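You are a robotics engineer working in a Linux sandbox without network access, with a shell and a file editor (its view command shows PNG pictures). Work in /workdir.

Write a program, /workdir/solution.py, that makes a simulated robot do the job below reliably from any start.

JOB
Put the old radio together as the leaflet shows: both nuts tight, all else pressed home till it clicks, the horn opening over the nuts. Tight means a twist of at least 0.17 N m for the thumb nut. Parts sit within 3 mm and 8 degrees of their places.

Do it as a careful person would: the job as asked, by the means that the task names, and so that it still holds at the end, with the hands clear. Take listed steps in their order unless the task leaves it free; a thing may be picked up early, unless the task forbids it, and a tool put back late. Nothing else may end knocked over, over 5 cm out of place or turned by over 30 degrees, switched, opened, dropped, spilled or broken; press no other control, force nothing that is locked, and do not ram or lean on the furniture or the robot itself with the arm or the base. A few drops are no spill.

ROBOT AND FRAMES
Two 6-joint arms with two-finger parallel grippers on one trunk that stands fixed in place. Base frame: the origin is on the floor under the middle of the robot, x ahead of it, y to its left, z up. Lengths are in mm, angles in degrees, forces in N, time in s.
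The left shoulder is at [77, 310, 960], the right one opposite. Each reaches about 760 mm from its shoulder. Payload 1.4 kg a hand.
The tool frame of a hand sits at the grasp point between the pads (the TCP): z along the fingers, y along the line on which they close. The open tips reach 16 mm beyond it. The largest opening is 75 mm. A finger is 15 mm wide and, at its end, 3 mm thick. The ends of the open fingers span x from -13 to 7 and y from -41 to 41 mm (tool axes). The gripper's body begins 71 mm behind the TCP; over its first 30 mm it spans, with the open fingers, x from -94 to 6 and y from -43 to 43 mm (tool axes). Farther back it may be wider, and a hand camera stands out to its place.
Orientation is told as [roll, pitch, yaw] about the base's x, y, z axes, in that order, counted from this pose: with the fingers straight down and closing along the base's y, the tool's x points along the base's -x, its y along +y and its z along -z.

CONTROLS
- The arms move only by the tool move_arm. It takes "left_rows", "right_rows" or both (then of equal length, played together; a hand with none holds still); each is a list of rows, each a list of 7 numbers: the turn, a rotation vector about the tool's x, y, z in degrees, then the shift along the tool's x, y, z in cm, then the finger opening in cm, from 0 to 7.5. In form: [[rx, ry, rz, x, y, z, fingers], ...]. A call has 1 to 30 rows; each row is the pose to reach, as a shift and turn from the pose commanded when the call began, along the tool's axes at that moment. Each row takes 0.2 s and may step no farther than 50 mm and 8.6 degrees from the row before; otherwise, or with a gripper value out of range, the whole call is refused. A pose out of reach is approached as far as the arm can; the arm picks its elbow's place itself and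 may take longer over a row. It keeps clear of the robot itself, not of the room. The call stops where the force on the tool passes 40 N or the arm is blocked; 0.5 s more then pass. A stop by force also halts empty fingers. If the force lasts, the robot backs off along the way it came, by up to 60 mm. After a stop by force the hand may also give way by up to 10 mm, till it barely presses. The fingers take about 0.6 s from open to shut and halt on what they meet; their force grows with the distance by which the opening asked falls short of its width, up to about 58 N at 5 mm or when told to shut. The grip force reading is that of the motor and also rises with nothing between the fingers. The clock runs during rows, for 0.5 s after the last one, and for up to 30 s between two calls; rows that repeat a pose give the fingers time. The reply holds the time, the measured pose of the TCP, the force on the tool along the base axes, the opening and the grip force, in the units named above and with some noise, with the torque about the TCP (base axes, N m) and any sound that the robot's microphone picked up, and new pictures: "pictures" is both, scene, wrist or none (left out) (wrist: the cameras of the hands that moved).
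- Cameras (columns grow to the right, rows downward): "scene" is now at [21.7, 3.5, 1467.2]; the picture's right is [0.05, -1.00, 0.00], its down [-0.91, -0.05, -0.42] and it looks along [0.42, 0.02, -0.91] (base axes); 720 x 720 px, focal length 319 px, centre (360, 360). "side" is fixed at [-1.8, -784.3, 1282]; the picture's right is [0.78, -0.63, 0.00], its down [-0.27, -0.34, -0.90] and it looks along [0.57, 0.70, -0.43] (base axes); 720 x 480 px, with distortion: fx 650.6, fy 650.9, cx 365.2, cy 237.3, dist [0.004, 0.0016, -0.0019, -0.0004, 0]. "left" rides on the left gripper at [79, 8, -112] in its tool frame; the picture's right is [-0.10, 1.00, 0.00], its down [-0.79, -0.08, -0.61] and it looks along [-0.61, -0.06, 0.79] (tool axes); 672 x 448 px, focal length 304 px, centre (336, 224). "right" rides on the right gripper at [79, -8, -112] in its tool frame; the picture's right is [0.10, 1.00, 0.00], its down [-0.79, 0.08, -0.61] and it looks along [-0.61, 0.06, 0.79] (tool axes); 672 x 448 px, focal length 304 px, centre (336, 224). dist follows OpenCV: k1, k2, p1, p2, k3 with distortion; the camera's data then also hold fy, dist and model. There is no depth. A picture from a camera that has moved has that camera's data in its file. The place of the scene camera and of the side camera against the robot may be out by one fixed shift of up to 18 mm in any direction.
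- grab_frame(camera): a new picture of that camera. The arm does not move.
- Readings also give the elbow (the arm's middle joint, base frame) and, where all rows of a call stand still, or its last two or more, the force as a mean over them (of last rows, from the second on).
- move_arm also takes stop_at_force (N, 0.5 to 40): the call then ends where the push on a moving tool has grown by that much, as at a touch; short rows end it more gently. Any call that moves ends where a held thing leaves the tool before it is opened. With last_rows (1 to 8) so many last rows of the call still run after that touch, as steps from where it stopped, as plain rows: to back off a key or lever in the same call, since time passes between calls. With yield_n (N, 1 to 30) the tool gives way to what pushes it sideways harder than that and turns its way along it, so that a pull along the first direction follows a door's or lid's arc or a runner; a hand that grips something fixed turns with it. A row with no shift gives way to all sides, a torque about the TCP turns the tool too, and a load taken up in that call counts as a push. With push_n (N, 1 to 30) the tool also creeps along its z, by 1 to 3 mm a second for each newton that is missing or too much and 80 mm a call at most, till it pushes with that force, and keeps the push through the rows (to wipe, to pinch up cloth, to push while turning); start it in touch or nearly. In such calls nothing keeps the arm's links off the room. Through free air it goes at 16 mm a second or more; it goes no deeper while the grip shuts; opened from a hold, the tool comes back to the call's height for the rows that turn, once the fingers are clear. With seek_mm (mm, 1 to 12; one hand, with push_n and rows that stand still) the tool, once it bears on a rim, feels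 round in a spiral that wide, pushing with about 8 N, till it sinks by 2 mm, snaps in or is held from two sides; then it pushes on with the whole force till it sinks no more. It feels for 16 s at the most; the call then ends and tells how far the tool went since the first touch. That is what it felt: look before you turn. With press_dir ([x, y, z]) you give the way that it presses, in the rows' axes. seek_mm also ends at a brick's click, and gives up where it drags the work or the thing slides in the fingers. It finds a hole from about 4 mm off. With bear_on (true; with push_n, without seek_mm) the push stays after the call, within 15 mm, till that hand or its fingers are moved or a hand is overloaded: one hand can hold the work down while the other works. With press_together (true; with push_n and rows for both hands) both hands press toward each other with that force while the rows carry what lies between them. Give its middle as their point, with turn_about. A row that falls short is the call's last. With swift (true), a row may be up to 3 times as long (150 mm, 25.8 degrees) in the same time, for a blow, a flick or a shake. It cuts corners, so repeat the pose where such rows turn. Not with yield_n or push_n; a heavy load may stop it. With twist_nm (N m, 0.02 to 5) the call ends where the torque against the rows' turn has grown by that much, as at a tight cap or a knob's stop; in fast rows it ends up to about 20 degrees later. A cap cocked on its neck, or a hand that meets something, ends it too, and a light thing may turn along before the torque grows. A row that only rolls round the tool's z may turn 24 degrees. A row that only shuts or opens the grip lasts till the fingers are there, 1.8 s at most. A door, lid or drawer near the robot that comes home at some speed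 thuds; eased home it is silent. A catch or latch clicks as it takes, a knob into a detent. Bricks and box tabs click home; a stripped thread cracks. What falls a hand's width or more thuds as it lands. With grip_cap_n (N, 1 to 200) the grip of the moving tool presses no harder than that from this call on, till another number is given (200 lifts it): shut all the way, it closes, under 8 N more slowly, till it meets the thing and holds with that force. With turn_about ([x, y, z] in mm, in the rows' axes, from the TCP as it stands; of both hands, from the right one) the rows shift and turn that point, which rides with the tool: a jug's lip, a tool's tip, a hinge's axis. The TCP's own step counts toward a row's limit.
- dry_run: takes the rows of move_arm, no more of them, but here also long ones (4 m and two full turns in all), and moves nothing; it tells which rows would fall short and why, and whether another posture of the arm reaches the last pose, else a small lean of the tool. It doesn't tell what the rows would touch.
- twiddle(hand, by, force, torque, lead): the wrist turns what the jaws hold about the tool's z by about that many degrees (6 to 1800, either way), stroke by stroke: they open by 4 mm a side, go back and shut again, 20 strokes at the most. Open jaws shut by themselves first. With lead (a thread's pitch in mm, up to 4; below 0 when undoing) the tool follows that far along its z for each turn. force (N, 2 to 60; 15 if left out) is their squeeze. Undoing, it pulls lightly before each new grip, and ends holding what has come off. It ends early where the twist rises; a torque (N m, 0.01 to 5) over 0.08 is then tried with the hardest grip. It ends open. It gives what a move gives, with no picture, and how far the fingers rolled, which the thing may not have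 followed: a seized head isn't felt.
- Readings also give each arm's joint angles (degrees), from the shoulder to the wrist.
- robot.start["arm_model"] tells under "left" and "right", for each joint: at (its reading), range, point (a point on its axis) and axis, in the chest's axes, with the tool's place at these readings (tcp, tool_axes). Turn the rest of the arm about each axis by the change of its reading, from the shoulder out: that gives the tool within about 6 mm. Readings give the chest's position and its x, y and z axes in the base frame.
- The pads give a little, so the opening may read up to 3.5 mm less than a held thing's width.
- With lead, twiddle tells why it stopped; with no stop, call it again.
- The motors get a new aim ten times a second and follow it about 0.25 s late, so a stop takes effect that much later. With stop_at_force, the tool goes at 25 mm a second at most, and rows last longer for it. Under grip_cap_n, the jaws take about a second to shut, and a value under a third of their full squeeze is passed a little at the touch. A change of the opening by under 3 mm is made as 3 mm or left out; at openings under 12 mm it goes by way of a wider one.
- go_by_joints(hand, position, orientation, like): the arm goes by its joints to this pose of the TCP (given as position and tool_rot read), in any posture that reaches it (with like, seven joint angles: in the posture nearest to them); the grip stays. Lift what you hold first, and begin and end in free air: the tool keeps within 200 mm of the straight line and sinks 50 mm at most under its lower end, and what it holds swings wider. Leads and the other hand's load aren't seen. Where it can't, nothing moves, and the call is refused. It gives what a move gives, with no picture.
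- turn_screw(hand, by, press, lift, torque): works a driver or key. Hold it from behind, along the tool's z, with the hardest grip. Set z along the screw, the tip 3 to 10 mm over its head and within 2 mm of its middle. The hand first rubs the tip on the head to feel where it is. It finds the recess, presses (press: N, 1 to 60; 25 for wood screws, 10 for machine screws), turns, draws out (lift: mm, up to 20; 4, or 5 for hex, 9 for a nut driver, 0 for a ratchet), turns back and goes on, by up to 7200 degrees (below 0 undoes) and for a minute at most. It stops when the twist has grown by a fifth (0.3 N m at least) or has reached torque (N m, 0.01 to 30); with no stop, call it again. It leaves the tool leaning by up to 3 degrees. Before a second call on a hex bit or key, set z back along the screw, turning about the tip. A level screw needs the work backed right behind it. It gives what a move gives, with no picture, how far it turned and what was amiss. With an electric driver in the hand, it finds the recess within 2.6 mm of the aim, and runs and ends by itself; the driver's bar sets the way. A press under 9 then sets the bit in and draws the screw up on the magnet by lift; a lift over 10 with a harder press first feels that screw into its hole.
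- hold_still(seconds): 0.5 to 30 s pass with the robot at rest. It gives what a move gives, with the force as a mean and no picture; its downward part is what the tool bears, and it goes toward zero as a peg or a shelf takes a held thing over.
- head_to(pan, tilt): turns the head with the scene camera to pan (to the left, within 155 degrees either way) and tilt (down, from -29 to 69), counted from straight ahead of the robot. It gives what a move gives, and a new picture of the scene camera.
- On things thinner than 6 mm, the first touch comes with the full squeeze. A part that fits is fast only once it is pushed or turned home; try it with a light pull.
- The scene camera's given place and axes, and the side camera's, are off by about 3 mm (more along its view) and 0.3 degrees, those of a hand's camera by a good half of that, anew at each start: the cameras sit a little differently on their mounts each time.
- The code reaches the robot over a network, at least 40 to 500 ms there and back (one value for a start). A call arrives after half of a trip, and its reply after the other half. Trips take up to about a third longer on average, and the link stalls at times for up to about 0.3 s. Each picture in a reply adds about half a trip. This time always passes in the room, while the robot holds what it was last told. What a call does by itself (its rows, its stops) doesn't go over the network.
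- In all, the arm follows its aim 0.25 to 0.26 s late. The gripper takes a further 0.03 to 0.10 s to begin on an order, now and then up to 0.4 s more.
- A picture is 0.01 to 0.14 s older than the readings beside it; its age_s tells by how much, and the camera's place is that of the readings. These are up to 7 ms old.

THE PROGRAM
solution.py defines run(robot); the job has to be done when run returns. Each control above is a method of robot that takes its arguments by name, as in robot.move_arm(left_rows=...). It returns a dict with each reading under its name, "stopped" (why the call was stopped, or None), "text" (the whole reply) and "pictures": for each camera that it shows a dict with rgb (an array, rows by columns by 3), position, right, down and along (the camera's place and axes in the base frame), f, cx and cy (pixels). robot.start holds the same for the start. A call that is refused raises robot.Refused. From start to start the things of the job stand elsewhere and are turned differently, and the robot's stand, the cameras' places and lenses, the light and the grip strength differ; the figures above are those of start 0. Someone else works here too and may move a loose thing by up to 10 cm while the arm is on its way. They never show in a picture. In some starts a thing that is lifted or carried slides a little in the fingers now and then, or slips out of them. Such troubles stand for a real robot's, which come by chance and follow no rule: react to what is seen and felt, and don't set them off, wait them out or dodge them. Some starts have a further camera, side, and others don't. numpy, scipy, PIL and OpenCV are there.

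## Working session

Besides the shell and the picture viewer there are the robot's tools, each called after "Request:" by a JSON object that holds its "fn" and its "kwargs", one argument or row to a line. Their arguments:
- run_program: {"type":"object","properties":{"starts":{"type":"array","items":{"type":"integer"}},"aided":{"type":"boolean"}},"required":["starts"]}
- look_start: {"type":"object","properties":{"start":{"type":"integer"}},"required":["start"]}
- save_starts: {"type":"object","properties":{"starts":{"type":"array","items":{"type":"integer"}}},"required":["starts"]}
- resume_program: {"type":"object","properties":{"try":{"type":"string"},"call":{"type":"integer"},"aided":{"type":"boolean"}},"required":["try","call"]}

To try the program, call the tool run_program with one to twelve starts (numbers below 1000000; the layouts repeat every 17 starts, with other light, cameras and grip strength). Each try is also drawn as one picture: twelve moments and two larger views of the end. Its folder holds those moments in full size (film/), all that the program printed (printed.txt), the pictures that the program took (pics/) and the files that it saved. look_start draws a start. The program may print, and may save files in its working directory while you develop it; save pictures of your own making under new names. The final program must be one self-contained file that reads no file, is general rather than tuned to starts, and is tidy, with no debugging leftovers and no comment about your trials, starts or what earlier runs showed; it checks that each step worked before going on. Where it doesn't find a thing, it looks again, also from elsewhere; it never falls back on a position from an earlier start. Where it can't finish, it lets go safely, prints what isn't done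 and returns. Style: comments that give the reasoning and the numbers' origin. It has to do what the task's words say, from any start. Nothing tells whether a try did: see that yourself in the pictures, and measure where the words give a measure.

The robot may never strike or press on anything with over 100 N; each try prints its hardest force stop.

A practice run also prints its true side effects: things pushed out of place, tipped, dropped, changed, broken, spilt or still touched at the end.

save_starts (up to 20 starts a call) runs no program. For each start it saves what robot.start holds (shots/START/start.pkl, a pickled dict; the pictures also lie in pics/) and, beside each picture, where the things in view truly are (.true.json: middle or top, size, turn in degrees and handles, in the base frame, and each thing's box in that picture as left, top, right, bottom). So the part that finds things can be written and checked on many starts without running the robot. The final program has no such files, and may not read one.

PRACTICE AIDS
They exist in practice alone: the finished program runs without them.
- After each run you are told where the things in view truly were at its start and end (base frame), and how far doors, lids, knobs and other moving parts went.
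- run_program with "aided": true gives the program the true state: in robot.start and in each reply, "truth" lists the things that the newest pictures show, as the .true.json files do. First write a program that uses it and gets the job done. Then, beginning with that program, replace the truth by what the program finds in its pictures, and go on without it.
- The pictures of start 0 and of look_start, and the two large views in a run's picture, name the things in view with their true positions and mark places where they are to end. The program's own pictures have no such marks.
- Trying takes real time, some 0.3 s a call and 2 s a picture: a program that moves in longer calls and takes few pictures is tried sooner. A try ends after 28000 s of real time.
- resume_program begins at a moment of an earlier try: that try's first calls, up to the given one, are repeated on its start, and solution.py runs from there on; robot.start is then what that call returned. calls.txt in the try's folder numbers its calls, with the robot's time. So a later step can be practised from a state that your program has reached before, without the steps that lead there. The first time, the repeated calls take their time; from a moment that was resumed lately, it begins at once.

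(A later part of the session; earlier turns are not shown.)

```bash
cd /workdir && cat src/g_work.py
```

```text
# ---------------------------------------------------------------------------------------------
# The work.
# ---------------------------------------------------------------------------------------------

# A part finds its hole from a good mm off, and the cameras aim about as well. So it is tried at
# the points of a honeycomb round the aim, the nearest first.
SPOTS = np.vstack([(0, 0)] + [
    radius * carry(turn(Z, first + np.array([0, 180, 60, 240, 120, 300])), X)[:, :2]
    for radius, first in ((1.7, 0), (2.9, 30), (3.4, 0))])
# It hovers this far over the rim and is sent this far past it.
HOVER, PLUNGE = 3, 8.5
# A nut bites 6.5 mm above its seat and goes down by 1 mm a turn. It needs 0.17 N m, and the
# wrist's friction falsifies the reading by up to 0.1.
THREAD, TIGHT = 6.5, 0.30
# A part is given up after so many setbacks.
PATIENCE = 7


class Worker:
    def __init__(self, robot):
        self.robot, self.bench = robot, Bench()
        self.arms = [Arm(robot, "left"), Arm(robot, "right")]
        self.planner, self.posts = Planner(self.bench, self.arms), []

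    # ----- Getting ready

    def get_ready(self):
        for arm in self.arms:
            # The hands start high above the table and only draw farther off.
            arm.travel(np.linspace(arm.q, arm.parked, 30))
        for pan, tilt in [(0, 56), (0, 45), (15, 62), (-15, 62)]:
            picture = self.robot.head_to(pan=pan, tilt=tilt)["pictures"]["scene"]
            if self.bench.first_sight(picture):
                break
        else:
            raise Setback("the cabinet is not to be seen")
        self.bench.survey(picture)
        TRACE("survey", self.bench, picture)
        for arm in self.arms:
            self.calibrate(arm)

    def viewpoints(self, arm, centre, nearest, farthest, aside=0, askance=0, count=3000):
        """Joint angles, well clear of everything, at which the hand's camera looks at `centre`.

        aside:   how many mm to the left or right of it they may look instead.
        askance: how many degrees to a side of the picture it may show.
        Gives also by how many degrees each line of sight slants.
        """
        yaw, tilt, lean, aside, askance, far = self.planner.random.uniform(
            (-130, -70, -35, -aside, -askance, nearest), (130, 40, 35, aside, askance, farthest),
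            (count, 6)).T
        tools = turn(Z, yaw) @ turn(Y, tilt) @ turn(X, lean) @ FINGERS_DOWN
        # Off the picture's middle, by 18 degrees or to one side, the fingers do not hide it.
        sight = carry(tools @ turn(Y, -20 - 0.6 * np.abs(askance)) @ turn(X, askance), Z)
        tools[:, :3, 3] = (centre + np.outer(aside, Y) - sight * far[:, None]
                           - carry(tools, arm.mount[:3, 3]))
        q, slant = arm.joints(tools), angle(sight, -Z)
        some = (arm.slack(q) > 8) & (slant < 60 + np.abs(askance) / 3)
        centres, radii = arm.balls(q[some], 75)
        some[some] = self.bench.clearance(centres, radii + 20) > 20
        return q[some], slant[some]

    def calibrate(self, arm):
        """Finds the joints' offsets and the camera's seat from views of the cabinet."""
        bench, sightings = self.bench, []
        views = self.viewpoints(arm, bench.cabinet[:3, 3], 220, 340, 80)[0]
        # The task's figures: joints up to 6 degrees off, the head camera up to 18 mm, a hand's
        # camera about 2 mm and 0.2 degrees. Play and sag blur each view by 0.15 degrees, 0.7 mm.
        spread, start = np.repeat([3.0, 12, 2, 0.2], (6, 3, 3, 3)), arm.errors.copy()
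        blur = np.diag(np.repeat([0.15, 0.7], 3) ** 2)

        def miss(errors, q, camera):
            off = inv(arm.camera(q, errors)) @ camera
            return np.concatenate([turn_of(off), off[..., :3, 3]], -1)

        def misses(errors):
            return np.concatenate([(errors - start) / spread] + [
                root @ miss(errors, q, camera) for q, camera, root in sightings])

        unsure = np.diag(spread ** 2)
        for _ in range(min(16, len(views))):
            slopes = np.stack([miss(arm.errors + 0.1 * step, views, arm.camera(views)) / 0.1
                               for step in np.eye(15)], -1)
            doubts = slopes @ unsure @ np.swapaxes(slopes, 1, 2)
            # The view that tells the most is next, if it is not far to go.
            k = np.argmax(np.linalg.slogdet(doubts + blur)[1] - np.abs(views - arm.q).max(1) / 60)
            goal, views = views[k], np.delete(views, k, 0)
            degrees = np.clip(2 * np.sqrt(np.diag(doubts[k])[:3].max()), 0.6, 4.5)
            try:
                self.go(arm, goal, spare=5 * degrees)
            except Setback:
                continue
            view = bench.look(arm)
            T, found, weight = bench.find_cabinet(view, arm, degrees)
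            TRACE("calibration", view, CABINET, T, found, degrees)
            if found > 0.7:
                root = np.linalg.inv(np.linalg.cholesky(np.linalg.inv(weight) + blur))
                sightings.append((arm.q, bench.cabinet @ inv(T) @ view.T, root))
                solution = least_squares(misses, arm.errors, loss="soft_l1", f_scale=2)
                arm.errors, unsure = solution.x, np.linalg.inv(solution.jac.T @ solution.jac)
                TRACE("errors", arm, solution.fun[15:])
            if len(sightings) == 7:
                return
        if len(sightings) < 4:
            raise Setback(f"the {arm.name} hand's camera does not find the cabinet")

    # ----- Moving

    def go(self, arm, goal, spare=0):
        """Takes the arm through free air to these joint angles, with the other out of the way."""
        if not self.planner.other(arm).held:
            self.park(self.planner.other(arm))
        if arm.slack(goal) < -3:
            raise Setback("it is out of reach")
        if not arm.travel(self.planner.route(arm, goal, spare)):
            raise Setback("the arm was stopped on its way")

    def park(self, arm):
        if not arm.away and not arm.travel(self.planner.route(arm, arm.parked)):
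            raise Setback("the arm was stopped on its way back")

    @staticmethod
    def edge_along(arm, way):
        """Shifts the hand by `way`, or by as much of it as is within reach."""
        path = arm.joints(line(arm.tool(), shift(way) @ arm.tool(), 4))
        some = np.logical_and.accumulate(arm.slack(path) > min(-3, arm.slack(arm.q) - 1))
        if some.any():
            arm.travel(path[some], 0.4)

    # ----- Finding

    def survey(self, afresh=False):
        for arm in self.arms:
            self.park(arm)
        for thing in self.bench.things * afresh:
            thing.T = thing.known = None
        picture = self.robot.grab_frame(camera="scene")["pictures"]["scene"]
        self.bench.survey(picture)
        TRACE("survey", self.bench, picture)

    def look_at(self, point, far, slant=0):
        """A view of a point from about so far off and so aslant, by the hand better placed for it."""
        best = (np.inf, None, None)
        for arm in self.arms:
            views, slants = self.viewpoints(arm, point, far - 20, far + 30)
            costs = (np.abs(slants - slant) / 12 + np.abs(views - arm.q).max(1) / 50
                     - arm.side * point[1] / 200)
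            if len(views) and costs.min() < best[0]:
                best = (costs.min(), arm, views[costs.argmin()])
        _, arm, goal = best
        if arm is None:
            raise Setback("no hand's camera gets a view of it")
        self.go(arm, goal)
        return arm, self.bench.look(arm)

    def inspect(self, thing):
        """Takes a close look at a thing and its neighbours. Tells whether it is really there."""
        shape, neighbours = thing.kind.shape, self.bench.neighbours(thing, 45)
        # A tall thing that stands would hide its own foot from straight above.
        tall = shape.high[2] * thing.T[2, 2] > 70
        arm, view = self.look_at(thing.middle, 195 + 1.2 * shape.radius, 45 * tall)
        for other in neighbours:
            self.bench.find_loose(view, arm, other, True)
        if not self.bench.find_loose(view, arm, thing, True):
            return False
        for other in neighbours:
            if clash(shape, thing.T, other.kind.shape, other.T):
                other.T = other.known = None
        return True

    def look_around(self, thing):
        """Seeks a thing with the hands' cameras, which see behind what the head's cannot."""
        for x, y in grid((40, -160), (0, 300, -300)):
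            try:
                view = self.look_at(self.bench.cabinet[:3, 3] + (x, y, -PANEL_HEIGHT), 330)[1]
            except Setback:
                continue
            self.bench.find_things(view, [thing])
            if thing.T is not None:
                return

    def locate(self, thing, just_laid):
        """Makes sure where a thing lies now: someone may have moved it, or it may have fallen."""
        for attempt in range(6):
            if attempt or not just_laid:
                self.survey()
            if thing.known is not None and (attempt or thing.T is None):
                thing.T = thing.known
            if thing.T is None:
                self.look_around(thing)
            if thing.T is None:
                if not thing.mistakes:
                    break
                thing.mistakes = []
            elif self.inspect(thing):
                return
            else:
                # The first miss may mean that it has been moved only just now.
                thing.mistakes += [thing.middle] * (attempt > 0)
                thing.T, thing.known = None, None if thing.known is thing.T else thing.known
        raise Setback("it is not to be found")

    # ----- Taking and laying down

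    def take(self, move):
        bench, arm, thing, kind = self.bench, move.arm, move.thing, move.thing.kind
        width, grip = kind.widths[move.grip], kind.grips[move.grip]
        thing.T, arm.gap = move.start, width + ROOM
        self.go(arm, arm.joints(move.start @ grip @ shift(-STAND_OFF * Z)))
        if not bench.find_loose(bench.look(arm), arm, thing, False):
            raise Setback("it is not where it was")
        aim = thing.T @ grip
        TRACE("take", thing, inv(move.start @ grip) @ aim)
        # The joints' play swallows small corrections, so a poor arrival is made again from 12 mm.
        for back in (0.6 * STAND_OFF, 12):
            ran = arm.straight(aim @ shift(-back * Z), aim)
            off = inv(arm.tool()) @ aim
            TRACE("at grip", thing, off)
            if not ran or np.linalg.norm(off[:3, 3] * (1, 0.5, 1)) < 1.5:
                break
        if not ran or np.linalg.norm(off[:3, 3] * (1, 0.5, 1)) > 3.5:
            raise Setback("the fingers met something")
        arm.fingers(0)
        TRACE("gripped", arm, thing, width)
        if not -5 < arm.opening - width < 4.5:
            arm.fingers(width + ROOM)
            raise Setback("the fingers did not close on it as they should")
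        # The pads bring it to their middle and square to them; the rest of the miss remains.
        arm.anchor = arm.grip = shift(off[:3, 3] * (1, 0, 1)) @ turn(Y, turn_of(off)[1]) @ inv(grip)
        arm.held, arm.taken = thing, (thing.T, arm.tool())
        thing.T = thing.known = None
        self.edge_along(arm, LIFT * Z)
        self.check_hold(arm)

    def check_hold(self, arm):
        """Looks how the part sits in the hand. Gives the view."""
        if not arm.loaded:
            raise Setback("it slipped out of the fingers")
        view = self.bench.look(arm)
        self.bench.find_held(view, arm)
        return view

    def lay_down(self, arm, end, planned):
        """Lays the held part at `end`. `planned` is the tool's pose for that if it has not slid."""
        bench, thing = self.bench, arm.held
        self.go(arm, arm.joints(shift(LIFT * Z) @ planned))
        self.check_hold(arm)
        level, tool = bench.level(carry(end, thing.kind.shape.middle)), end @ inv(arm.grip)
        q = arm.joints(tool)
        if arm.slack(q) < -2 or bench.clearance(*arm.balls(q, arm.opening + ROOM)) < -2:
            # It has slid too far for that, and is let go of where it first touches.
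            lowest = carry(planned @ arm.grip, thing.kind.shape.points)[:, 2].min()
            tool = shift(max(level - lowest, -2) * Z) @ planned
        # The table's height is known to some 1.5 mm.
        arm.straight(shift(-1.5 * Z) @ tool, speed=0.25, free=False)
        TRACE("laid", arm, arm.part @ inv(end), arm.command - arm.q)
        self.let_go(arm, ROOM)
        thing.T = thing.known = end
        self.edge_along(arm, -STAND_OFF * arm.tool()[:3, 2])

    @staticmethod
    def let_go(arm, room):
        arm.fingers(arm.opening + 2 + room, grip_cap_n=200)
        arm.held = None

    def recover(self):
        """After a setback: puts back what is held, and draws the hands off."""
        for arm in self.arms:
            if arm.loaded:
                self.edge_along(arm, LIFT * Z)
                self.lay_down(arm, *arm.taken)
                continue
            if arm.gap == 0:
                self.let_go(arm, RELEASE)
            if self.bench.clearance(*arm.balls(arm.q, arm.opening)) < 15:
                self.edge_along(arm, -STAND_OFF * arm.tool()[:3, 2])

    # ----- Fitting

    @staticmethod
    def dip(arm, seat, rim, spot, depth):
        """Brings the held part over its seat, `spot` beside it, and lowers it past the rim."""
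        part, wrist = arm.part, arm.links(arm.q)[1]
        ahead = unit((seat[:3, 3] - wrist[:3, 3]) * (1, 1, 0))
        # A part that misses is swept ahead as the wrist folds, so it starts a little short.
        over = shift((spot[0] - 0.5) * ahead + spot[1] * np.cross(Z, ahead) + (rim + HOVER) * Z) @ seat
        # The swing joint has 2 mm of backlash, so it always comes in from the same side.
        aside = shift(3 * unit(np.cross(Z, seat[:3, 3] - arm.base))) @ over
        raised = shift(max(over[2, 3] - part[2, 3], 0) * Z) @ part
        poses = [line(part, raised, 3), line(raised, aside, 3, 2), [aside], line(aside, over, 1.5), [over]]
        if depth:
            poses += [line(over, shift(-(HOVER + depth) * Z) @ over, 2)]
        path = arm.reaching(np.concatenate(poses) @ inv(arm.grip))
        if not arm.follow(np.vstack([path, path[-1]]), free=not depth):
            raise Setback("the hand was stopped over the seat")

    def watch_posts(self, arm, at):
        """Two poses of the other arm from which its camera sees the held horn's plug and `at`."""
        bench, other = self.bench, self.planner.other(arm)
        views = self.viewpoints(other, at + 15 * Z, 200, 360, askance=40, count=40000)[0]
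        views = views[self.planner.apart(other, *other.balls(views, 75)) > 40][:400]
        if len(views) < 2:
            raise Setback("the other hand gets no view of its place")
        eyes = other.camera(views)[:, :3, 3]
        # Lines of sight to the near half of the socket's rim and to the plug above it.
        toward = unit((eyes - at) * (1, 1, 0))
        marks = np.stack([at + 27 * carry(turn(Z, degrees), toward) + height * Z
                          for degrees in (-80, 0, 80) for height in (4, 25, 45)], 1)
        shares = np.linspace(0.04, 0.85, 24)[:, None]
        rays = (1 - shares) * marks[:, :, None] + shares * eyes[:, None, None]
        clear = np.minimum(bench.clearance(rays, 0), self.planner.apart(other, rays, 0)) > 1
        own = carry(inv(other.tool(views)), rays.reshape(len(views), -1, 3)).reshape(-1, 3)
        own = np.min([np.linalg.norm(own - ball, axis=1) - radius
                      for ball, radius in zip(hand_at(75), HAND_BALLS[:, 3]) if ball[0] < 20], 0)
        clear &= own.reshape(rays.shape[:3]).min(2) > 6
        costs = (6 * (~clear).mean(1) + np.linalg.norm(eyes - at, axis=1) / 150
                 + np.abs(angle(eyes - at, Z) - 52) / 25)
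        # Depth comes from the angle between the two.
        pairs = (costs[:, None] + costs + np.abs(views[:, None] - views).max(2) / 100
                 + 60 / (1 + np.minimum(angle(eyes[:, None] - at, eyes - at), 60)))
        pair = list(np.unravel_index(pairs.argmin(), pairs.shape))
        TRACE("posts", len(views), pairs.min(), (eyes - at)[pair], clear[pair].mean(1))
        return list(views[pair])

    def sight(self, arm, place, touching=False):
        """The poses of the held part's seat and of that part, as a camera sees them together."""
        bench, other = self.bench, self.planner.other(arm)
        if not arm.loaded:
            raise Setback("it slipped out of the fingers")
        if arm.held.kind is not HORN:
            view = bench.look(arm) if touching else self.check_hold(arm)
            cabinet = bench.find_socket(view, arm, place[:3, 3])
            if cabinet is None:
                raise Setback("its place is not to be seen")
            return cabinet @ place, arm.part
        # The horn's bell hides plug and socket from the hand that holds it.
        socket, views = carry(bench.cabinet, (*place[:2, 3], 0)), []
        self.posts, other.gap = self.posts[::-1] or self.watch_posts(arm, socket), 75
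        for post in self.posts:
            if np.abs(other.q - post).max() > 2:
                self.go(other, post)
            view = bench.look(other)
            view.hide_balls(*arm.balls(arm.q, arm.opening))
            cabinet = bench.find_socket(bench.without(view, arm), other, place[:3, 3])
            if cabinet is None:
                raise Setback("its place is not to be seen")
            view = bench.without(view, other, HORN.shape, shift(socket + 5 * Z - HORN.shape.middle))
            view.T = bench.cabinet @ inv(cabinet) @ view.T
            views.append(view)
        part = bench.find_horn(views, arm)
        if part is None:
            raise Setback("its plug is not to be seen")
        return bench.cabinet @ place, part

    def line_up(self, arm, place, rim):
        """Brings the held part just over its place. Gives that place as the hand sees it."""
        for _ in range(4):
            seat, part = self.sight(arm, place)
            arm.grip = inv(arm.tool()) @ part
            if arm.held.kind.round:
                # Only its axis matters, so the hand need not turn about that.
                seat = pose(swing(part[:3, 2], seat[:3, 2])[:3, :3] @ part[:3, :3], seat[:3, 3])
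            miss = inv(shift((rim + HOVER) * Z) @ seat) @ part
            TRACE("line up", arm, miss, inv(self.bench.cabinet @ place) @ seat)
            q = arm.joints(shift(np.outer((0, rim), Z)) @ seat @ inv(arm.grip))
            if self.bench.clearance(*arm.balls(q, arm.opening)).min() < -4:
                raise Setback("it sits so in the fingers that they would hit the radio")
            if np.linalg.norm(miss[:3, 3]) < 3 and np.linalg.norm(turn_of(miss)) < 2:
                break
            self.dip(arm, seat, rim, (0, 0), 0)
        return seat

    def thread(self, arm, place, rim):
        """Gets the held part into its hole or onto its pin. Gives its seat as it was felt."""
        for k, spot in enumerate(SPOTS):
            # A miss may shift it in the fingers, the long horn most easily.
            if k % (2 if arm.held.kind is HORN else 4) == 0:
                if k:
                    self.dip(arm, seat, rim, (0, 0), 0)
                seat = self.line_up(arm, place, rim)
                TRACE("lined up", self, arm, seat, k)
            self.dip(arm, seat, rim, spot, PLUNGE)
            TRACE("dip", arm, seat, rim, spot)
            # Even on the rim the readings sink by 2 to 5 mm as the arm gives, so a camera decides.
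            if (arm.part - seat)[2, 3] < rim - 2.5:
                arm.bear(pose(seat[:3, :3], [*arm.part[:2, 3], max(seat[2, 3], arm.part[2, 3] - 5)]), 3)
                TRACE("light", arm, seat, rim, spot)
                seen_seat, seen = self.sight(arm, place, touching=True)
                TRACE("seen", (seen - seen_seat)[:3, 3] - rim * Z)
                if (seen - seen_seat)[2, 3] < rim - 4:
                    return pose(seat[:3, :3], [*arm.part[:2, 3], seat[2, 3]])
        raise Setback("it did not find its hole")

    @staticmethod
    def press_home(arm, seat, clicks):
        """Pushes harder and harder till it clicks. The task names 6 to 30 N."""
        for force in (6, 11, 16, 21, 26, 31, 36) if clicks else (6,):
            if "snap" in arm.heard or not arm.bear(seat, force):
                break
            TRACE("push", arm, seat, force)
            # A part that is held askew jams, so the hand gives way to the couple on it.
            seat = turn(2 * arm.couple(force), 1, seat[:3, 3]) @ seat
        for force in (3, 0):
            arm.bear(seat, force)
        TRACE("push", arm, seat, 0)
        if clicks and "snap" not in arm.heard:
            raise Setback("it did not click")

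    def stroke(self, arm, thing, nut, grip):
        """The tool's poses, degree by degree, that turn a nut as far clockwise as there is room."""
        tools = nut @ turn(Z, -np.arange(181)) @ grip
        q = arm.joints(tools[::5])
        free = (arm.slack(q) > -1) & (self.bench.clearance(*arm.balls(q, 25), thing) > -1)
        # Whole eighths of a turn, so that the fingers meet its flats again.
        span = 5 * (np.argmin(np.r_[free, False]) - 1) // 45 * 45
        if span < 45:
            raise Setback("the hand has no room to turn it")
        return tools[:span + 1]

    def start_nut(self, arm, place, rim):
        """Sets the held nut on its stud and turns it till the thread has taken it."""
        for spot in SPOTS[:9]:
            seat = self.line_up(arm, place, rim)
            TRACE("lined up", self, arm, seat, np.any(spot))
            self.dip(arm, seat, rim, spot, 3)
            nut = pose(seat[:3, :3], arm.part[:3, 3])
            tools = self.stroke(arm, arm.held, nut, inv(arm.grip))
            arm.bear(nut, 6)
            TRACE("push", arm, seat, 6)
            path = arm.paced(arm.joints(tools), 0.9)
            for rows in np.array_split(path, 2):
                arm.aim = rows[-1]
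                arm.play(arm.wound(rows, -6 * Z))
            TRACE("push", arm, seat, "turned", len(tools))
            # A nut that has bitten follows a pull of 6 mm by some 2 mm, as the arm gives.
            before = arm.tool()
            arm.straight(shift(6 * Z) @ before, free=False)
            TRACE("push", arm, seat, "pulled", (arm.tool() - before)[2, 3])
            if (arm.tool() - before)[2, 3] < 3.8:
                arm.straight(before, free=False)
                return len(tools)
            arm.travel(arm.joints(shift(7 * Z) @ tools[::-1]), 0.9)
        raise Setback("it does not take to its thread")

    @staticmethod
    def wring(arm, tools, slow):
        """Turns a nut along a stroke, the first `slow` degrees step by step.

        Gives how far it went and whether it is tight.
        """
        path, at = arm.joints(tools), 0
        while at < len(path) - 1:
            if at < slow:
                at += 1
                arm.follow(path[[at]], free=False)
            elif arm.travel(path[at:], free=False, twist_nm=0.15):
                at = len(path) - 1
            else:
                at = max(at, np.linalg.norm(turn_of(inv(tools) @ arm.tool()), axis=1).argmin())
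                slow = at + 12
            TRACE("wring", at, arm, arm.torque, arm.reply[arm.name + "_ft_force"], arm.reply[arm.name + "_grasp_force"], arm.heard)
            if arm.torque[2] > TIGHT:
                return at, True
        return at, False

    def tighten(self, move):
        """Runs a nut down its stud, stroke by stroke, till two grips in a row find it tight."""
        bench, arm, thing = self.bench, move.arm, move.thing
        place, grip, width = inv(bench.cabinet) @ move.end, NUT.grips[move.grip], NUT.widths[move.grip]
        arm.gap, phase, tight = width + RELEASE + 2, 0, 0
        self.go(arm, arm.joints(shift(LIFT * Z) @ move.end @ grip))
        for k in range(70):
            if k % 3 == 0 or phase:
                cabinet = bench.find_socket(bench.look(arm), arm, place[:3, 3])
                if cabinet is None:
                    raise Setback("its stud is not to be seen")
            nut = shift(max(THREAD - thing.turned / 360, 0) * Z) @ cabinet @ place
            tools = self.stroke(arm, thing, nut, grip)
            arm.straight(shift(14 * Z) @ tools[phase], tools[phase], speed=0.4)
            # So light a grip rides over the nut's corners before its thread could strip.
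            arm.fingers(0, grip_cap_n=16)
            TRACE("regrip", k, arm, inv(bench.cabinet) @ cabinet, arm.reply[arm.name + "_ft_force"])
            gripped, empty = abs(arm.opening - width) < 4, arm.opening < 4
            went, felt = self.wring(arm, tools[phase:], 12 * bool(tight)) if gripped else (0, False)
            thing.turned, phase = thing.turned + went, (phase + went) % 45
            tight = felt * (1 + (tight and went < 20))
            arm.fingers(width + RELEASE + 2, grip_cap_n=200)
            self.edge_along(arm, 14 * Z)
            TRACE("nut", self, arm, thing, tight)
            if not gripped:
                thing.place = None if empty else thing.place
                raise Setback("the fingers did not close on it as they should")
            if tight == 2:
                return
            back = shift(14 * Z) @ tools[:np.linalg.norm(turn_of(inv(tools) @ arm.tool()), axis=1).argmin() + 1]
            arm.travel(arm.joints(back[::-1]), 2.2, swift=True)
        raise Setback("it does not get tight")

    def fit_in(self, move):
        bench, arm, thing = self.bench, move.arm, move.thing
        place, rim = inv(bench.cabinet) @ move.end, DEPTHS[bench.things.index(thing)]
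        self.go(arm, arm.joints(shift((rim + 14) * Z) @ move.end @ thing.kind.grips[move.grip]))
        arm.heard, self.posts = "", []
        if thing.kind is NUT:
            thing.turned = self.start_nut(arm, place, rim)
        else:
            self.press_home(arm, self.thread(arm, place, rim), clicks=thing.kind is not LINK)
        self.let_go(arm, RELEASE)
        thing.place = place
        self.edge_along(arm, 30 * (Z if thing.kind is NUT else -arm.tool()[:3, 2]))
        TRACE("fitted", self, arm, thing)

    def choose(self, thing, shunned):
        """The next move: of the thing itself, or of a neighbour that lies in its way."""
        if thing.place is not None:
            return self.planner.turning_move(thing, shunned[NUT])
        for other in self.planner.hindrances(thing):
            move = self.planner.next_move(other, shunned[other.kind], thing)
            if move:
                return move
        move = self.planner.next_move(thing, shunned[thing.kind])
        if move is None:
            # What seems to be in the way may be a mistake.
            self.survey(afresh=True)
            raise Setback("no hand can take it as it lies")
        return move

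    def mount(self, thing):
        """Gets one part from wherever it lies into its place. Tells whether that worked."""
        shunned, setbacks = {kind: np.zeros((2, len(kind.grips))) for kind in PARTS}, 0
        just_laid = False
        for _ in range(20):
            move = None
            try:
                self.recover()
                if thing.place is None:
                    self.locate(thing, just_laid)
                move, just_laid = self.choose(thing, shunned), False
                if thing.place is not None:
                    self.tighten(move)
                    return True
                self.take(move)
                if not move.final:
                    self.lay_down(move.arm, move.end, move.end @ move.thing.kind.grips[move.grip])
                    just_laid = True
                    continue
                self.fit_in(move)
                if thing.kind is not NUT:
                    return True
            except Setback as setback:
                print(f"{thing.kind.name}: {setback}")
                TRACE("SETBACK", setback)
                setbacks, just_laid = setbacks + (1 if move else 3), False
                if setbacks > PATIENCE:
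                    break
                if move:
                    # The next try is to differ from this one.
                    grips = move.thing.kind.grips
                    off = inv(grips[move.grip]) @ grips
                    unlike = np.linalg.norm(off[:, :3, 3], axis=1) / 20 + np.linalg.norm(turn_of(off), axis=1) / 25
                    shunned[move.thing.kind][self.arms.index(move.arm)] += 1.5 * np.exp(-unlike)
        return False

    def stand_down(self):
        """Leaves both hands empty and clear of the table."""
        for _ in range(3):
            try:
                self.recover()
                for arm in self.arms:
                    self.park(arm)
                return
            except Setback as setback:
                print(f"drawing back: {setback}")


def run(robot):
    worker, done = Worker(robot), 0
    try:
        worker.get_ready()
    except Setback as setback:
        print(setback)
    else:
        # The leaflet's order is kept, so a part that fails ends the work.
        while done < len(PARTS) and worker.mount(worker.bench.things[done]):
            done += 1
    if worker.bench.cabinet is not None:
        worker.stand_down()
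    left = ", ".join(kind.name for kind in PARTS[done:])
    print(f"Not fitted: {left}." if left else "The radio is put together.")
```

```bash
cd /workdir && cat src/a_geometry.py src/b_models.py
```

```text
import copy
import itertools
from collections import namedtuple

import cv2
import numpy as np
from numpy.lib.stride_tricks import sliding_window_view
from scipy import ndimage
from scipy.optimize import least_squares
from scipy.spatial import ConvexHull
from scipy.spatial.distance import cdist
from scipy.spatial.transform import Rotation

# ---------------------------------------------------------------------------------------------
# Poses. All are 4 x 4 matrices (or stacks of them), in mm and degrees.
# ---------------------------------------------------------------------------------------------

X, Y, Z = np.eye(3)


def unit(v):
    return v / (np.linalg.norm(v, axis=-1, keepdims=True) + 1e-12)


def pose(rot=None, at=(0, 0, 0)):
    rot, at = np.eye(3) if rot is None else np.asarray(rot), np.asarray(at, float)
    T = np.zeros(np.broadcast_shapes(rot.shape[:-2], at.shape[:-1]) + (4, 4))
    T[..., :3, :3], T[..., :3, 3], T[..., 3, 3] = rot, at, 1
    return T


def shift(v):
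    return pose(at=v)


def turn(axis, degrees=1.0, about=(0, 0, 0)):
    """A turn by the rotation vector axis * degrees that leaves the point `about` in place."""
    vector = np.radians(np.asarray(degrees, float)[..., None] * axis)
    rot = Rotation.from_rotvec(vector.reshape(-1, 3)).as_matrix().reshape(vector.shape + (3,))
    return pose(rot, about - rot @ np.asarray(about, float))


def turn_of(T):
    rot = T[..., :3, :3]
    vector = Rotation.from_matrix(rot.reshape(-1, 3, 3)).as_rotvec(degrees=True)
    return vector.reshape(rot.shape[:-1])


def inv(T):
    back = np.swapaxes(T[..., :3, :3], -1, -2)
    return pose(back, -(back @ T[..., :3, 3:])[..., 0])


def carry(T, points):
    """Points (n x 3, or one point) given in the frame T, in T's parent frame."""
    points = np.asarray(points, float)
    if points.ndim == 1:
        return T[..., :3, :3] @ points + T[..., :3, 3]
    return points @ np.swapaxes(T[..., :3, :3], -1, -2) + T[..., None, :3, 3]


def swing(a, b, about=(0, 0, 0)):
    """The shortest turn that takes direction a to direction b."""
    axis = np.cross(a, b)
    return turn(unit(axis), np.degrees(np.arctan2(np.linalg.norm(axis), a @ b)), about)


def angle(a, b):
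    return np.degrees(np.arccos(np.clip((unit(a) * unit(b)).sum(-1), -1, 1)))


def line(A, B, step=8.0, turn_step=4.0):
    """Poses on the straight way from A (left out) to B."""
    way, vector = B[:3, 3] - A[:3, 3], turn_of(B @ inv(A))
    n = int(np.ceil(max(np.linalg.norm(way) / step, np.linalg.norm(vector) / turn_step, 1e-6)))
    share = np.arange(1, n + 1) / n
    return pose(turn(vector, share)[:, :3, :3] @ A[:3, :3], A[:3, 3] + share[:, None] * way)


def grid(*axes):
    return np.array(list(itertools.product(*axes)), float)


def spaced(low, high, step):
    return np.linspace(low, high, int(np.ceil((high - low) / step)) + 1)


# ---------------------------------------------------------------------------------------------
# Shapes. One description of a thing serves to find it in pictures and to keep clear of it.
# ---------------------------------------------------------------------------------------------

WOOD, BRASS, BLACK, CHROME, RED, GREEN, BLUE, BROWN, CREAM, WHITE, PANEL, PINE = range(12)


class Shape:
    """A union of lathed solids, blocks and pipes.

    skin:    surface points with their colours.
    hoops:   circles on curved faces (centre, axis, radius, radial and axial part of the
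             normal), from which the outline for any viewpoint follows.
    creases: points on edges (point, tangent, the normals on either side, and whether it shows
             from everywhere; a gentle bend shows only as part of the outline).
    """

    def __init__(self, fine=1.0):
        self.fine = fine
        self.skin, self.hoops, self.creases, self.solids = [], [], [], []

    def _circle(self, T, r, z, step):
        a = np.linspace(0, 2 * np.pi, max(8, int(2 * np.pi * r / step)), endpoint=False)
        out = np.c_[np.cos(a), np.sin(a), 0 * a] @ T[:3, :3].T
        return T[:3, 3] + z * T[:3, 2] + r * out, out

    def _paint(self, points, colour):
        self.skin.append(np.c_[points, np.full(len(points), colour)])

    def _crease(self, T, r, z, one=(0, 1), other=(0, 1), sharp=True):
        points, out = self._circle(T, r, z, 2 * self.fine)
        normals = [n[0] * out + n[1] * T[:3, 2] for n in (one, other)]
        self.creases.append(np.column_stack([points, np.cross(T[:3, 2], out), *normals,
                                             np.full(len(points), sharp)]))

    def ring(self, centre, inner, outer, colour):
        """A ring painted on a level face."""
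        for skin in self.skin:
            r = np.linalg.norm(skin[:, :3] - centre, axis=1)
            skin[(inner <= r) & (r <= outer), 3] = colour
        for r in (inner, outer):
            if r:
                self._crease(shift(centre), r, 0)
        return self

    def lathe(self, profile, T=pose()):
        """profile: (radius, height, colour of the face that begins there), anticlockwise."""
        corners = np.array([p[:2] for p in profile], float)
        sides = np.roll(corners, -1, 0) - corners
        normals = unit(np.c_[sides[:, 1], -sides[:, 0]])
        for i, (corner, side, normal) in enumerate(zip(corners, sides, normals)):
            if corner[0] == 0 and side[0] == 0:
                continue
            n = int(np.ceil(np.linalg.norm(side) / self.fine))
            for k, (r, z) in enumerate(corner + (np.arange(n)[:, None] + 0.5) / n * side):
                self._paint(self._circle(T, r, z, self.fine)[0], profile[i][2])
                if normal[0] > 0.05 and k % 2 == 0:
                    self.hoops.append([np.r_[T[:3, 3] + z * T[:3, 2], T[:3, 2], r, normal]])
            before, colour = normals[i - 1], profile[i][2]
            bend = before[0] * normal[1] - before[1] * normal[0]
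            # In chrome the mirror image jumps even at a gentle bend.
            sharp = bend > 0.8 or colour != profile[i - 1][2] or colour == CHROME
            if corner[0] > 0 and (sharp or bend > 0):
                self._crease(T, *corner, before, normal, sharp)

        def distance(points):
            p = carry(inv(T), points)
            p = np.c_[np.hypot(p[:, 0], p[:, 1]), p[:, 2]]
            near, inside = np.full(len(p), np.inf), np.zeros(len(p), bool)
            for corner, side in zip(corners, sides):
                if corner[0] == 0 and side[0] == 0:
                    continue
                d = p - corner
                along = np.clip(d @ side / (side @ side), 0, 1)
                near = np.minimum(near, np.hypot(*(d - along[:, None] * side).T))
                if side[1]:
                    share = d[:, 1] / side[1]
                    level = (d[:, 1] >= 0) != (d[:, 1] >= side[1])
                    inside ^= level & (d[:, 0] < share * side[0])
            return np.where(inside, -near, near)

        self.solids.append(distance)
        return self

    def block(self, low, high, colour, rounded=0.0, edged=True):
        low, high = np.array(low, float), np.array(high, float)
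        for k, side in itertools.product(range(3), (low, high)):
            self._paint(grid(*[[side[i]] if i == k else spaced(low[i], high[i], self.fine)
                               for i in range(3)]), colour)
        low, high = low + rounded, high - rounded
        for k, a, b in itertools.product(range(3), (-1, 1), (-1, 1)):
            tangent, one, other = np.roll(np.eye(3), -k, 0) * [[1], [a], [b]]
            half = (high - low) / 2
            points = (low + high) / 2 + (one + other) * half
            points = points + spaced(-half[k], half[k], 2 * self.fine)[:, None] * tangent
            store, rest = ((self.hoops, np.r_[tangent, rounded, 1, 0]) if rounded
                           else (self.creases, np.r_[tangent, one, other, 1]))
            if edged:
                store.append(np.c_[points, np.tile(rest, (len(points), 1))])

        def distance(points):
            d = np.maximum(low - points, points - high)
            return np.linalg.norm(np.maximum(d, 0), axis=1) + np.minimum(d.max(1), 0) - rounded

        self.solids.append(distance)
        return self

    def pipe(self, knots, colour):
        """knots: (x, y, z, radius) along its middle line."""
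        knots, balls = np.array(knots, float), []
        for a, b in zip(knots, knots[1:]):
            length, axis = np.linalg.norm(b[:3] - a[:3]), unit(b[:3] - a[:3])
            for k, along in enumerate(spaced(0, length, self.fine)):
                ball = a + (b - a) * along / length
                self._paint(self._circle(shift(ball[:3]) @ swing(Z, axis), ball[3], 0,
                                         self.fine)[0], colour)
                if k % 2 == 0:
                    balls.append(ball)
                    self.hoops.append([np.r_[ball[:3], axis, ball[3], 1, (a[3] - b[3]) / length]])

        def distance(points):
            near = np.full(len(points), np.inf)
            for ball in balls:
                near = np.minimum(near, np.linalg.norm(points - ball[:3], axis=1) - ball[3])
            return near

        self.solids.append(distance)
        return self

    def done(self):
        skin = np.vstack(self.skin)
        skin = skin[self.distance(skin[:, :3]) > -0.3]
        self.points, self.colours = skin[:, :3], skin[:, 3].astype(int)
        self.normals = unit(np.stack([self.distance(self.points + d) - self.distance(self.points - d)
                                      for d in 0.2 * np.eye(3)], 1))
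        self.hoops = np.vstack(self.hoops or [np.zeros((0, 9))])
        self.creases = np.vstack(self.creases or [np.zeros((0, 13))])
        self.low, self.high = self.points.min(0), self.points.max(0)
        self.middle = (self.low + self.high) / 2
        self.radius = np.linalg.norm(self.points - self.middle, axis=1).max()
        cells = np.floor(self.points / (6 * self.fine))
        self.sparse = self.points[np.unique(cells, axis=0, return_index=True)[1]]
        self.table = None
        return self

    def distance(self, points):
        return np.min([solid(points) for solid in self.solids], 0)

    def quick_distance(self, points):
        """The same from a table that reaches 24 mm round the shape; farther out a lower bound."""
        step, origin = 1.5 * self.fine, self.low - 24
        if self.table is None:
            axes = [np.arange(a, b + 24 + step, step) for a, b in zip(origin, self.high)]
            cells = np.stack(np.meshgrid(*axes, indexing="ij"), -1)
            self.table = self.distance(cells.reshape(-1, 3)).reshape(cells.shape[:3])
        index = (points - origin) / step
        inside = np.clip(index, 0, np.array(self.table.shape) - 1)
        near = ndimage.map_coordinates(self.table, inside.T, order=1)
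        beyond = np.linalg.norm(index - inside, axis=1) * step
        return np.where(beyond > 0, np.hypot(near, beyond), near)

    def sunk(self, other, T):
        """The share of another shape, at the pose T in this one's frame, that lies within it."""
        return np.mean(self.quick_distance(carry(T, other.sparse)) < 0)

    def edges(self, eye):
        """The edge points seen from `eye`, each with the normal of its plane through the eye."""
        centre, axis, (r, radial, axial) = self.hoops[:, :3], self.hoops[:, 3:6], self.hoops[:, 6:].T
        up = ((eye - centre) * axis).sum(1)
        level = eye - centre - up[:, None] * axis
        cos = (r - axial * up / radial) / (np.linalg.norm(level, axis=1) + 1e-9)
        some, sin = np.abs(cos) < 1, np.sqrt(np.clip(1 - cos ** 2, 0, 1))
        points, normals = [], []
        for side in (-1, 1):
            out = cos[:, None] * unit(level) + side * sin[:, None] * np.cross(axis, unit(level))
            points.append((centre + r[:, None] * out)[some])
            normals.append((radial[:, None] * out + axial[:, None] * axis)[some])
        point, tangent, one, other = np.split(self.creases[:, :12], 4, 1)
        ray = unit(eye - point)
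        faces = ((ray * one).sum(1) > 0.03).astype(int) + ((ray * other).sum(1) > 0.03)
        shown = (faces == 1) | (faces == 2) & (self.creases[:, 12] > 0)
        points.append(point[shown])
        normals.append(np.cross(tangent, ray)[shown])
        points, normals = np.vstack(points), np.vstack(normals)
        depths = np.r_[0, np.geomspace(1.5, 2 * self.radius, 12 * round(self.fine))]
        rays = points[:, None] + depths[:, None] * unit(eye - points)[:, None]
        seen = self.quick_distance(rays.reshape(-1, 3)).reshape(len(points), -1).min(1) > -0.45
        return points[seen], normals[seen]


# ---------------------------------------------------------------------------------------------
# The radio. Its sizes were measured in hand-camera pictures.
# The cabinet's frame lies in the middle of its panel: x toward the valves, y toward the coils.
# A part's frame lies at the end that goes in first, with z along the way that it comes out.
# ---------------------------------------------------------------------------------------------

PANEL_HEIGHT = 64
VALVE_SOCKETS = [(42, 135), (42, 75), (42, 15), (42, -45)]
HORN_SOCKET = (40, -122)
COIL_SOCKETS = [(-42, 140), (-42, 92)]
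DIALS = [(-42, 35), (-42, -30)]
STUDS = [(-42, -88.4), (-42, -146.4)]


def cabinet_shape():
    shape = Shape(2).block((-80, -170, -12), (80, 170, 0), PANEL)
    shape.block((-89, -179, -PANEL_HEIGHT), (89, 179, -12), BROWN, edged=False)
    for at, colour in zip(VALVE_SOCKETS, (RED, WHITE, BRASS, WHITE)):
        shape.ring((*at, 0), 13.6, 21.2, colour)
    shape.ring((*HORN_SOCKET, 0), 21, 26.2, BRASS)
    for ((x, y), colour), pin in itertools.product(zip(COIL_SOCKETS, (GREEN, BLUE)), (-9, 9)):
        shape.ring((x + pin, y, 0), 2.7, 7.6, colour)
    for at, radius, colour in zip(DIALS, (22.1, 14.2), (BROWN, CREAM)):
        shape.ring((*at, 0), 0, radius, colour)
    for at in DIALS:
        shape.lathe([(0, 0, BRASS), (3, 0, BRASS), (3, 12, BRASS), (0, 13, BRASS)], shift((*at, 0)))
    for at in STUDS:
        shape.lathe([(r, z, BRASS) for r, z in [(0, 0), (7, 0), (7, 2.8), (5.8, 4), (3, 4), (3, 14.3),
                                                (0, 15)]], shift((*at, 0)))
    return shape.done()


def holder_shape():
    """Its top is hardly lighter than the table, so its shaded sides and its holes must tell."""
    shape = Shape(2).block((-35, -60, 0), (35, 60, 20), PINE)
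    for skin in shape.skin:
        skin[skin[:, 2] < 19, 3] = BROWN
    for x, y in grid((-9, 9), (-29, 29)):
        shape.ring((x, y, 20), 0, 3, BROWN)
    return shape.done()


def link_shape():
    shape = Shape().block((-38, -8.9, 0), (38, 8.9, 2), BRASS)
    shape.block((-7.9, -6.9, 2), (7.9, 6.9, 17.6), BLACK, rounded=1.5)
    return shape.ring((-29, 0, 2), 0, 4, BLACK).ring((29, 0, 2), 0, 4, BLACK).done()


def nut_shape():
    return Shape().lathe([(0, 0, BRASS), (6, 0, BRASS), (6, 5, BRASS), (12.4, 5, BRASS),
                          (12.4, 17, BRASS), (3, 17, BLACK), (0, 17, BLACK)]).done()


def knob_shape(skirt, colour):
    return Shape().lathe([(0, 0, colour), (skirt, 0, colour), (skirt, 2.7, colour),
                          (12.4, 3.5, colour), (12.4, 20.3, colour), (11, 23, colour),
                          (7, 23, BRASS), (0, 23, BRASS)]).done()


def valve_shape(colour):
    bulb = [(12.3, 22.4), (16.5, 40), (16.5, 57.6), (10.8, 69.3), (10.8, 81.5), (7, 86.2), (0, 87)]
    return Shape().lathe([(0, 0, BLACK), (12.8, 0, BLACK), (12.8, 22.3, colour)]
                         + [(r, z, colour) for r, z in bulb]).done()


def coil_shape(colour):
    shape = Shape().block((-8, -16, 11.5), (8, 16, 27.4), BLACK, rounded=1.5)
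    shape.lathe([(14, -7, colour), (25.5, -7, colour), (25.5, 7, colour), (14, 7, colour)],
                shift((0, 0, 51)) @ turn(Y, 90))
    for y in (-9, 9):
        shape.lathe([(0, 0, BRASS), (1.4, 0.6, BRASS), (2, 2, BRASS), (2, 12.5, BRASS),
                     (0, 12.5, BRASS)], shift((0, y, 0)))
    return shape.done()


def horn_shape():
    """The bell opens along x."""
    shape = Shape(2).lathe([(0, 0, BRASS), (19.8, 0, BRASS), (19.8, 27.5, BRASS), (0, 27.5, BRASS)])
    shape.pipe([(x, 0, z, r) for x, z, r in [
        (0, 27, 6.6), (0, 52, 7.1), (-1.4, 59, 7.3), (-5.4, 65, 7.4), (-34.3, 94.2, 8.4),
        (-38.6, 100.6, 8.7), (-40, 108, 9), (-40, 138.5, 10.3), (-37.7, 145.6, 10.6),
        (-31.4, 149.5, 10.9), (-27, 150, 11.2)]], BLACK)
    flare = [(0, -30), (9, -30), (11.2, -27), (13.4, -6), (19.3, 9), (26.8, 22), (38.6, 32.6)]
    rim = [(53, 42), (56, 42), (56, 45.3)]
    return shape.lathe([(r, z, BLACK) for r, z in flare] + [(r, z, BRASS) for r, z in rim]
                       + [(53, 45.3, BLACK), (0, 45.3, BLACK)], shift((0, 0, 150)) @ turn(Y, 90)).done()


def pinches(width, middle, closing, in_tool=(0, 0, 4), cost=0.0):
    """The grips that close along `closing` on the part's point `middle`, from every side.

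    That point comes to lie at `in_tool`. Each row: the tool's pose in the part, width, cost.
    """
    frame = shift(middle) @ swing(Y, unit(np.array(closing) + [1e-6, 0, 0]))
    tools = frame @ turn(Y, np.arange(0, 360, 10)) @ shift(-np.array(in_tool))
    return [(T, width, cost) for T in tools]


def around(axis, start, degrees):
    return [carry(turn(axis, d), start) for d in degrees]


class Kind:
    """A sort of part: its shape, how it may lie on the table and how it may be gripped.

    fold:  how many turns about its z leave it looking the same (24 stands for round).
    downs: for each way that it may lie, roughly which of its directions points down. The first
           so many are `usual`; the others come only from a fall.
    """

    def __init__(self, name, shape, colour, fold, downs, grips=(), usual=1):
        self.name, self.shape, self.colour, self.round = name, shape, colour, fold == 24
        self.spins, self.usual = turn(Z, np.arange(fold) * 360 / fold), usual
        faces = ConvexHull(shape.points).equations
        self.rests = []
        for down in downs:
            # It settles on the face of its hull that lies that way from its middle.
            depth = -(faces[:, :3] @ shape.middle + faces[:, 3])
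            face = np.argmax(faces[:, :3] @ np.array(down, float) / depth)
            tilt = swing(unit(faces[face, :3] + [1e-6, 0, 0]), -Z)
            self.rests.append(shift(depth[face] * Z) @ tilt @ shift(-shape.middle))
        if grips:
            self.grips, self.widths, self.costs = map(np.array, zip(*grips))

    def lying(self, at, step, rests=None):
        """Its poses on the table at `at`, turned in steps of so many degrees."""
        poses = []
        for rest in self.rests if rests is None else rests:
            span = 360 / len(self.spins) if abs(rest[2, 2]) > 0.99 else 360
            poses += list(shift(at) @ turn(Z, np.arange(0, span, step)) @ rest)
        return np.array(poses)


# Low parts are taken with the very tips, so that these stay 3 mm clear of what lies below.
TIPS = (2, 0, 9)


def valve_kind(name, colour):
    # Its ends are too short to forgive a miss of some mm.
    grips = (pinches(33, (0, 0, 49), Y) + pinches(21.6, (0, 0, 77), Y, TIPS, 3.0)
             + pinches(25.6, (0, 0, 11), Y, TIPS, 2.0))
    return Kind(name, valve_shape(colour), colour, 24, [(1, 0, -0.5), -Z], grips, 2)


def knob_kind(name, skirt, colour):
    return Kind(name, knob_shape(skirt, colour), colour, 24, [-Z, Z, X],
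                pinches(24.8, (0, 0, 14), Y, TIPS))


def coil_kind(name, colour):
    grips = pinches(16, (0, 0, 21), X, TIPS, 0.5) + pinches(14, (0, 0, 70), X, cost=0.5)
    grips += pinches(32, (0, 0, 19), Y, (2, 0, 12), 0.5) + pinches(32, (0, 0, 14), Y, (2, 0, 12), 1.0)
    for slant in (-40, -20, 0, 20, 40):
        grips += pinches(51, (0, 0, 51), carry(turn(X, slant), Y), (2, 0, 12), abs(slant) / 60)
    # With one finger in the ring the hand may stand any way round, which helps in a corner.
    for out in around(X, Z, range(-110, 111, 10)):
        grips += pinches(14, 51 * Z + 18.5 * out, out, (2, 0, 12), 2.5)
    return Kind(name, coil_shape(colour), colour, 2, [X, Y], grips)


def horn_kind():
    grips = []
    for closing in around(Z, Y, range(0, 360, 15)):
        grips += pinches(14, (0, 0, 44), closing, (-2, 0, 2))
        grips += pinches(15.8, (-17, 0, 77), carry(turn(Y, -45), closing), (-2, 0, 2), 0.5)
        grips += pinches(19.3, (-40, 0, 122), closing, (-4, 0, -2), 1.0)
        grips += pinches(22.5, (-31, 0, 148), carry(turn(Y, 70), closing), (-2, 0, 2), 1.0)
        grips += pinches(26, (-19, 0, 150), carry(turn(Y, 90), closing), (-2, 0, 2), 2.5)
    return Kind("horn", horn_shape(), BLACK, 1, [(1, 0, 0.4), (-0.03, 0, -1), Y, -Y], grips, 2)


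CABINET = cabinet_shape()
HOLDER = Kind("coil holder", holder_shape(), BROWN, 2, [-Z])
LINK = Kind("link", link_shape(), BRASS, 2, [-Z, Y, (0.3, 0, 1)],
            pinches(13.8, (0, 0, 12.5), Y, TIPS) + pinches(15.8, (0, 0, 12.5), X, TIPS))
NUT = Kind("thumb nut", nut_shape(), BRASS, 24, [-Z, Z, (1, 0, 0.1)],
           pinches(24.8, (0, 0, 12), Y, (1, 0, 9)))
BROWN_KNOB, CREAM_KNOB = knob_kind("brown knob", 24, BROWN), knob_kind("cream knob", 16, CREAM)
RED_VALVE, GOLD_VALVE = valve_kind("red valve", RED), valve_kind("gold valve", BRASS)
SILVER_VALVE = valve_kind("silver valve", CHROME)
GREEN_COIL, BLUE_COIL = coil_kind("green coil", GREEN), coil_kind("blue coil", BLUE)
HORN = horn_kind()
PARTS = [LINK, NUT, NUT, BROWN_KNOB, CREAM_KNOB, RED_VALVE, SILVER_VALVE, GOLD_VALVE, SILVER_VALVE,
         GREEN_COIL, BLUE_COIL, HORN]


# Where each of these goes, in the leaflet's order: its socket, how far above the panel its lower
# end sits when home and when it first meets rim or pin, and its turn about the upright.
SEATS = ([(np.mean(STUDS, 0), 4, 15, 90)] + [(at, 6, 16, 0) for at in STUDS]
         + [(at, 0, 13, 0) for at in DIALS] + [(at, -11.5, 0, 0) for at in VALVE_SOCKETS]
         + [(at, -11.5, 0, 90) for at in COIL_SOCKETS] + [(HORN_SOCKET, -20, 0, 180)])
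DEPTHS = [meets - home for _, home, meets, _ in SEATS]
SEATS = [shift((*at, home)) @ turn(Z, degrees) for at, home, _, degrees in SEATS]
```

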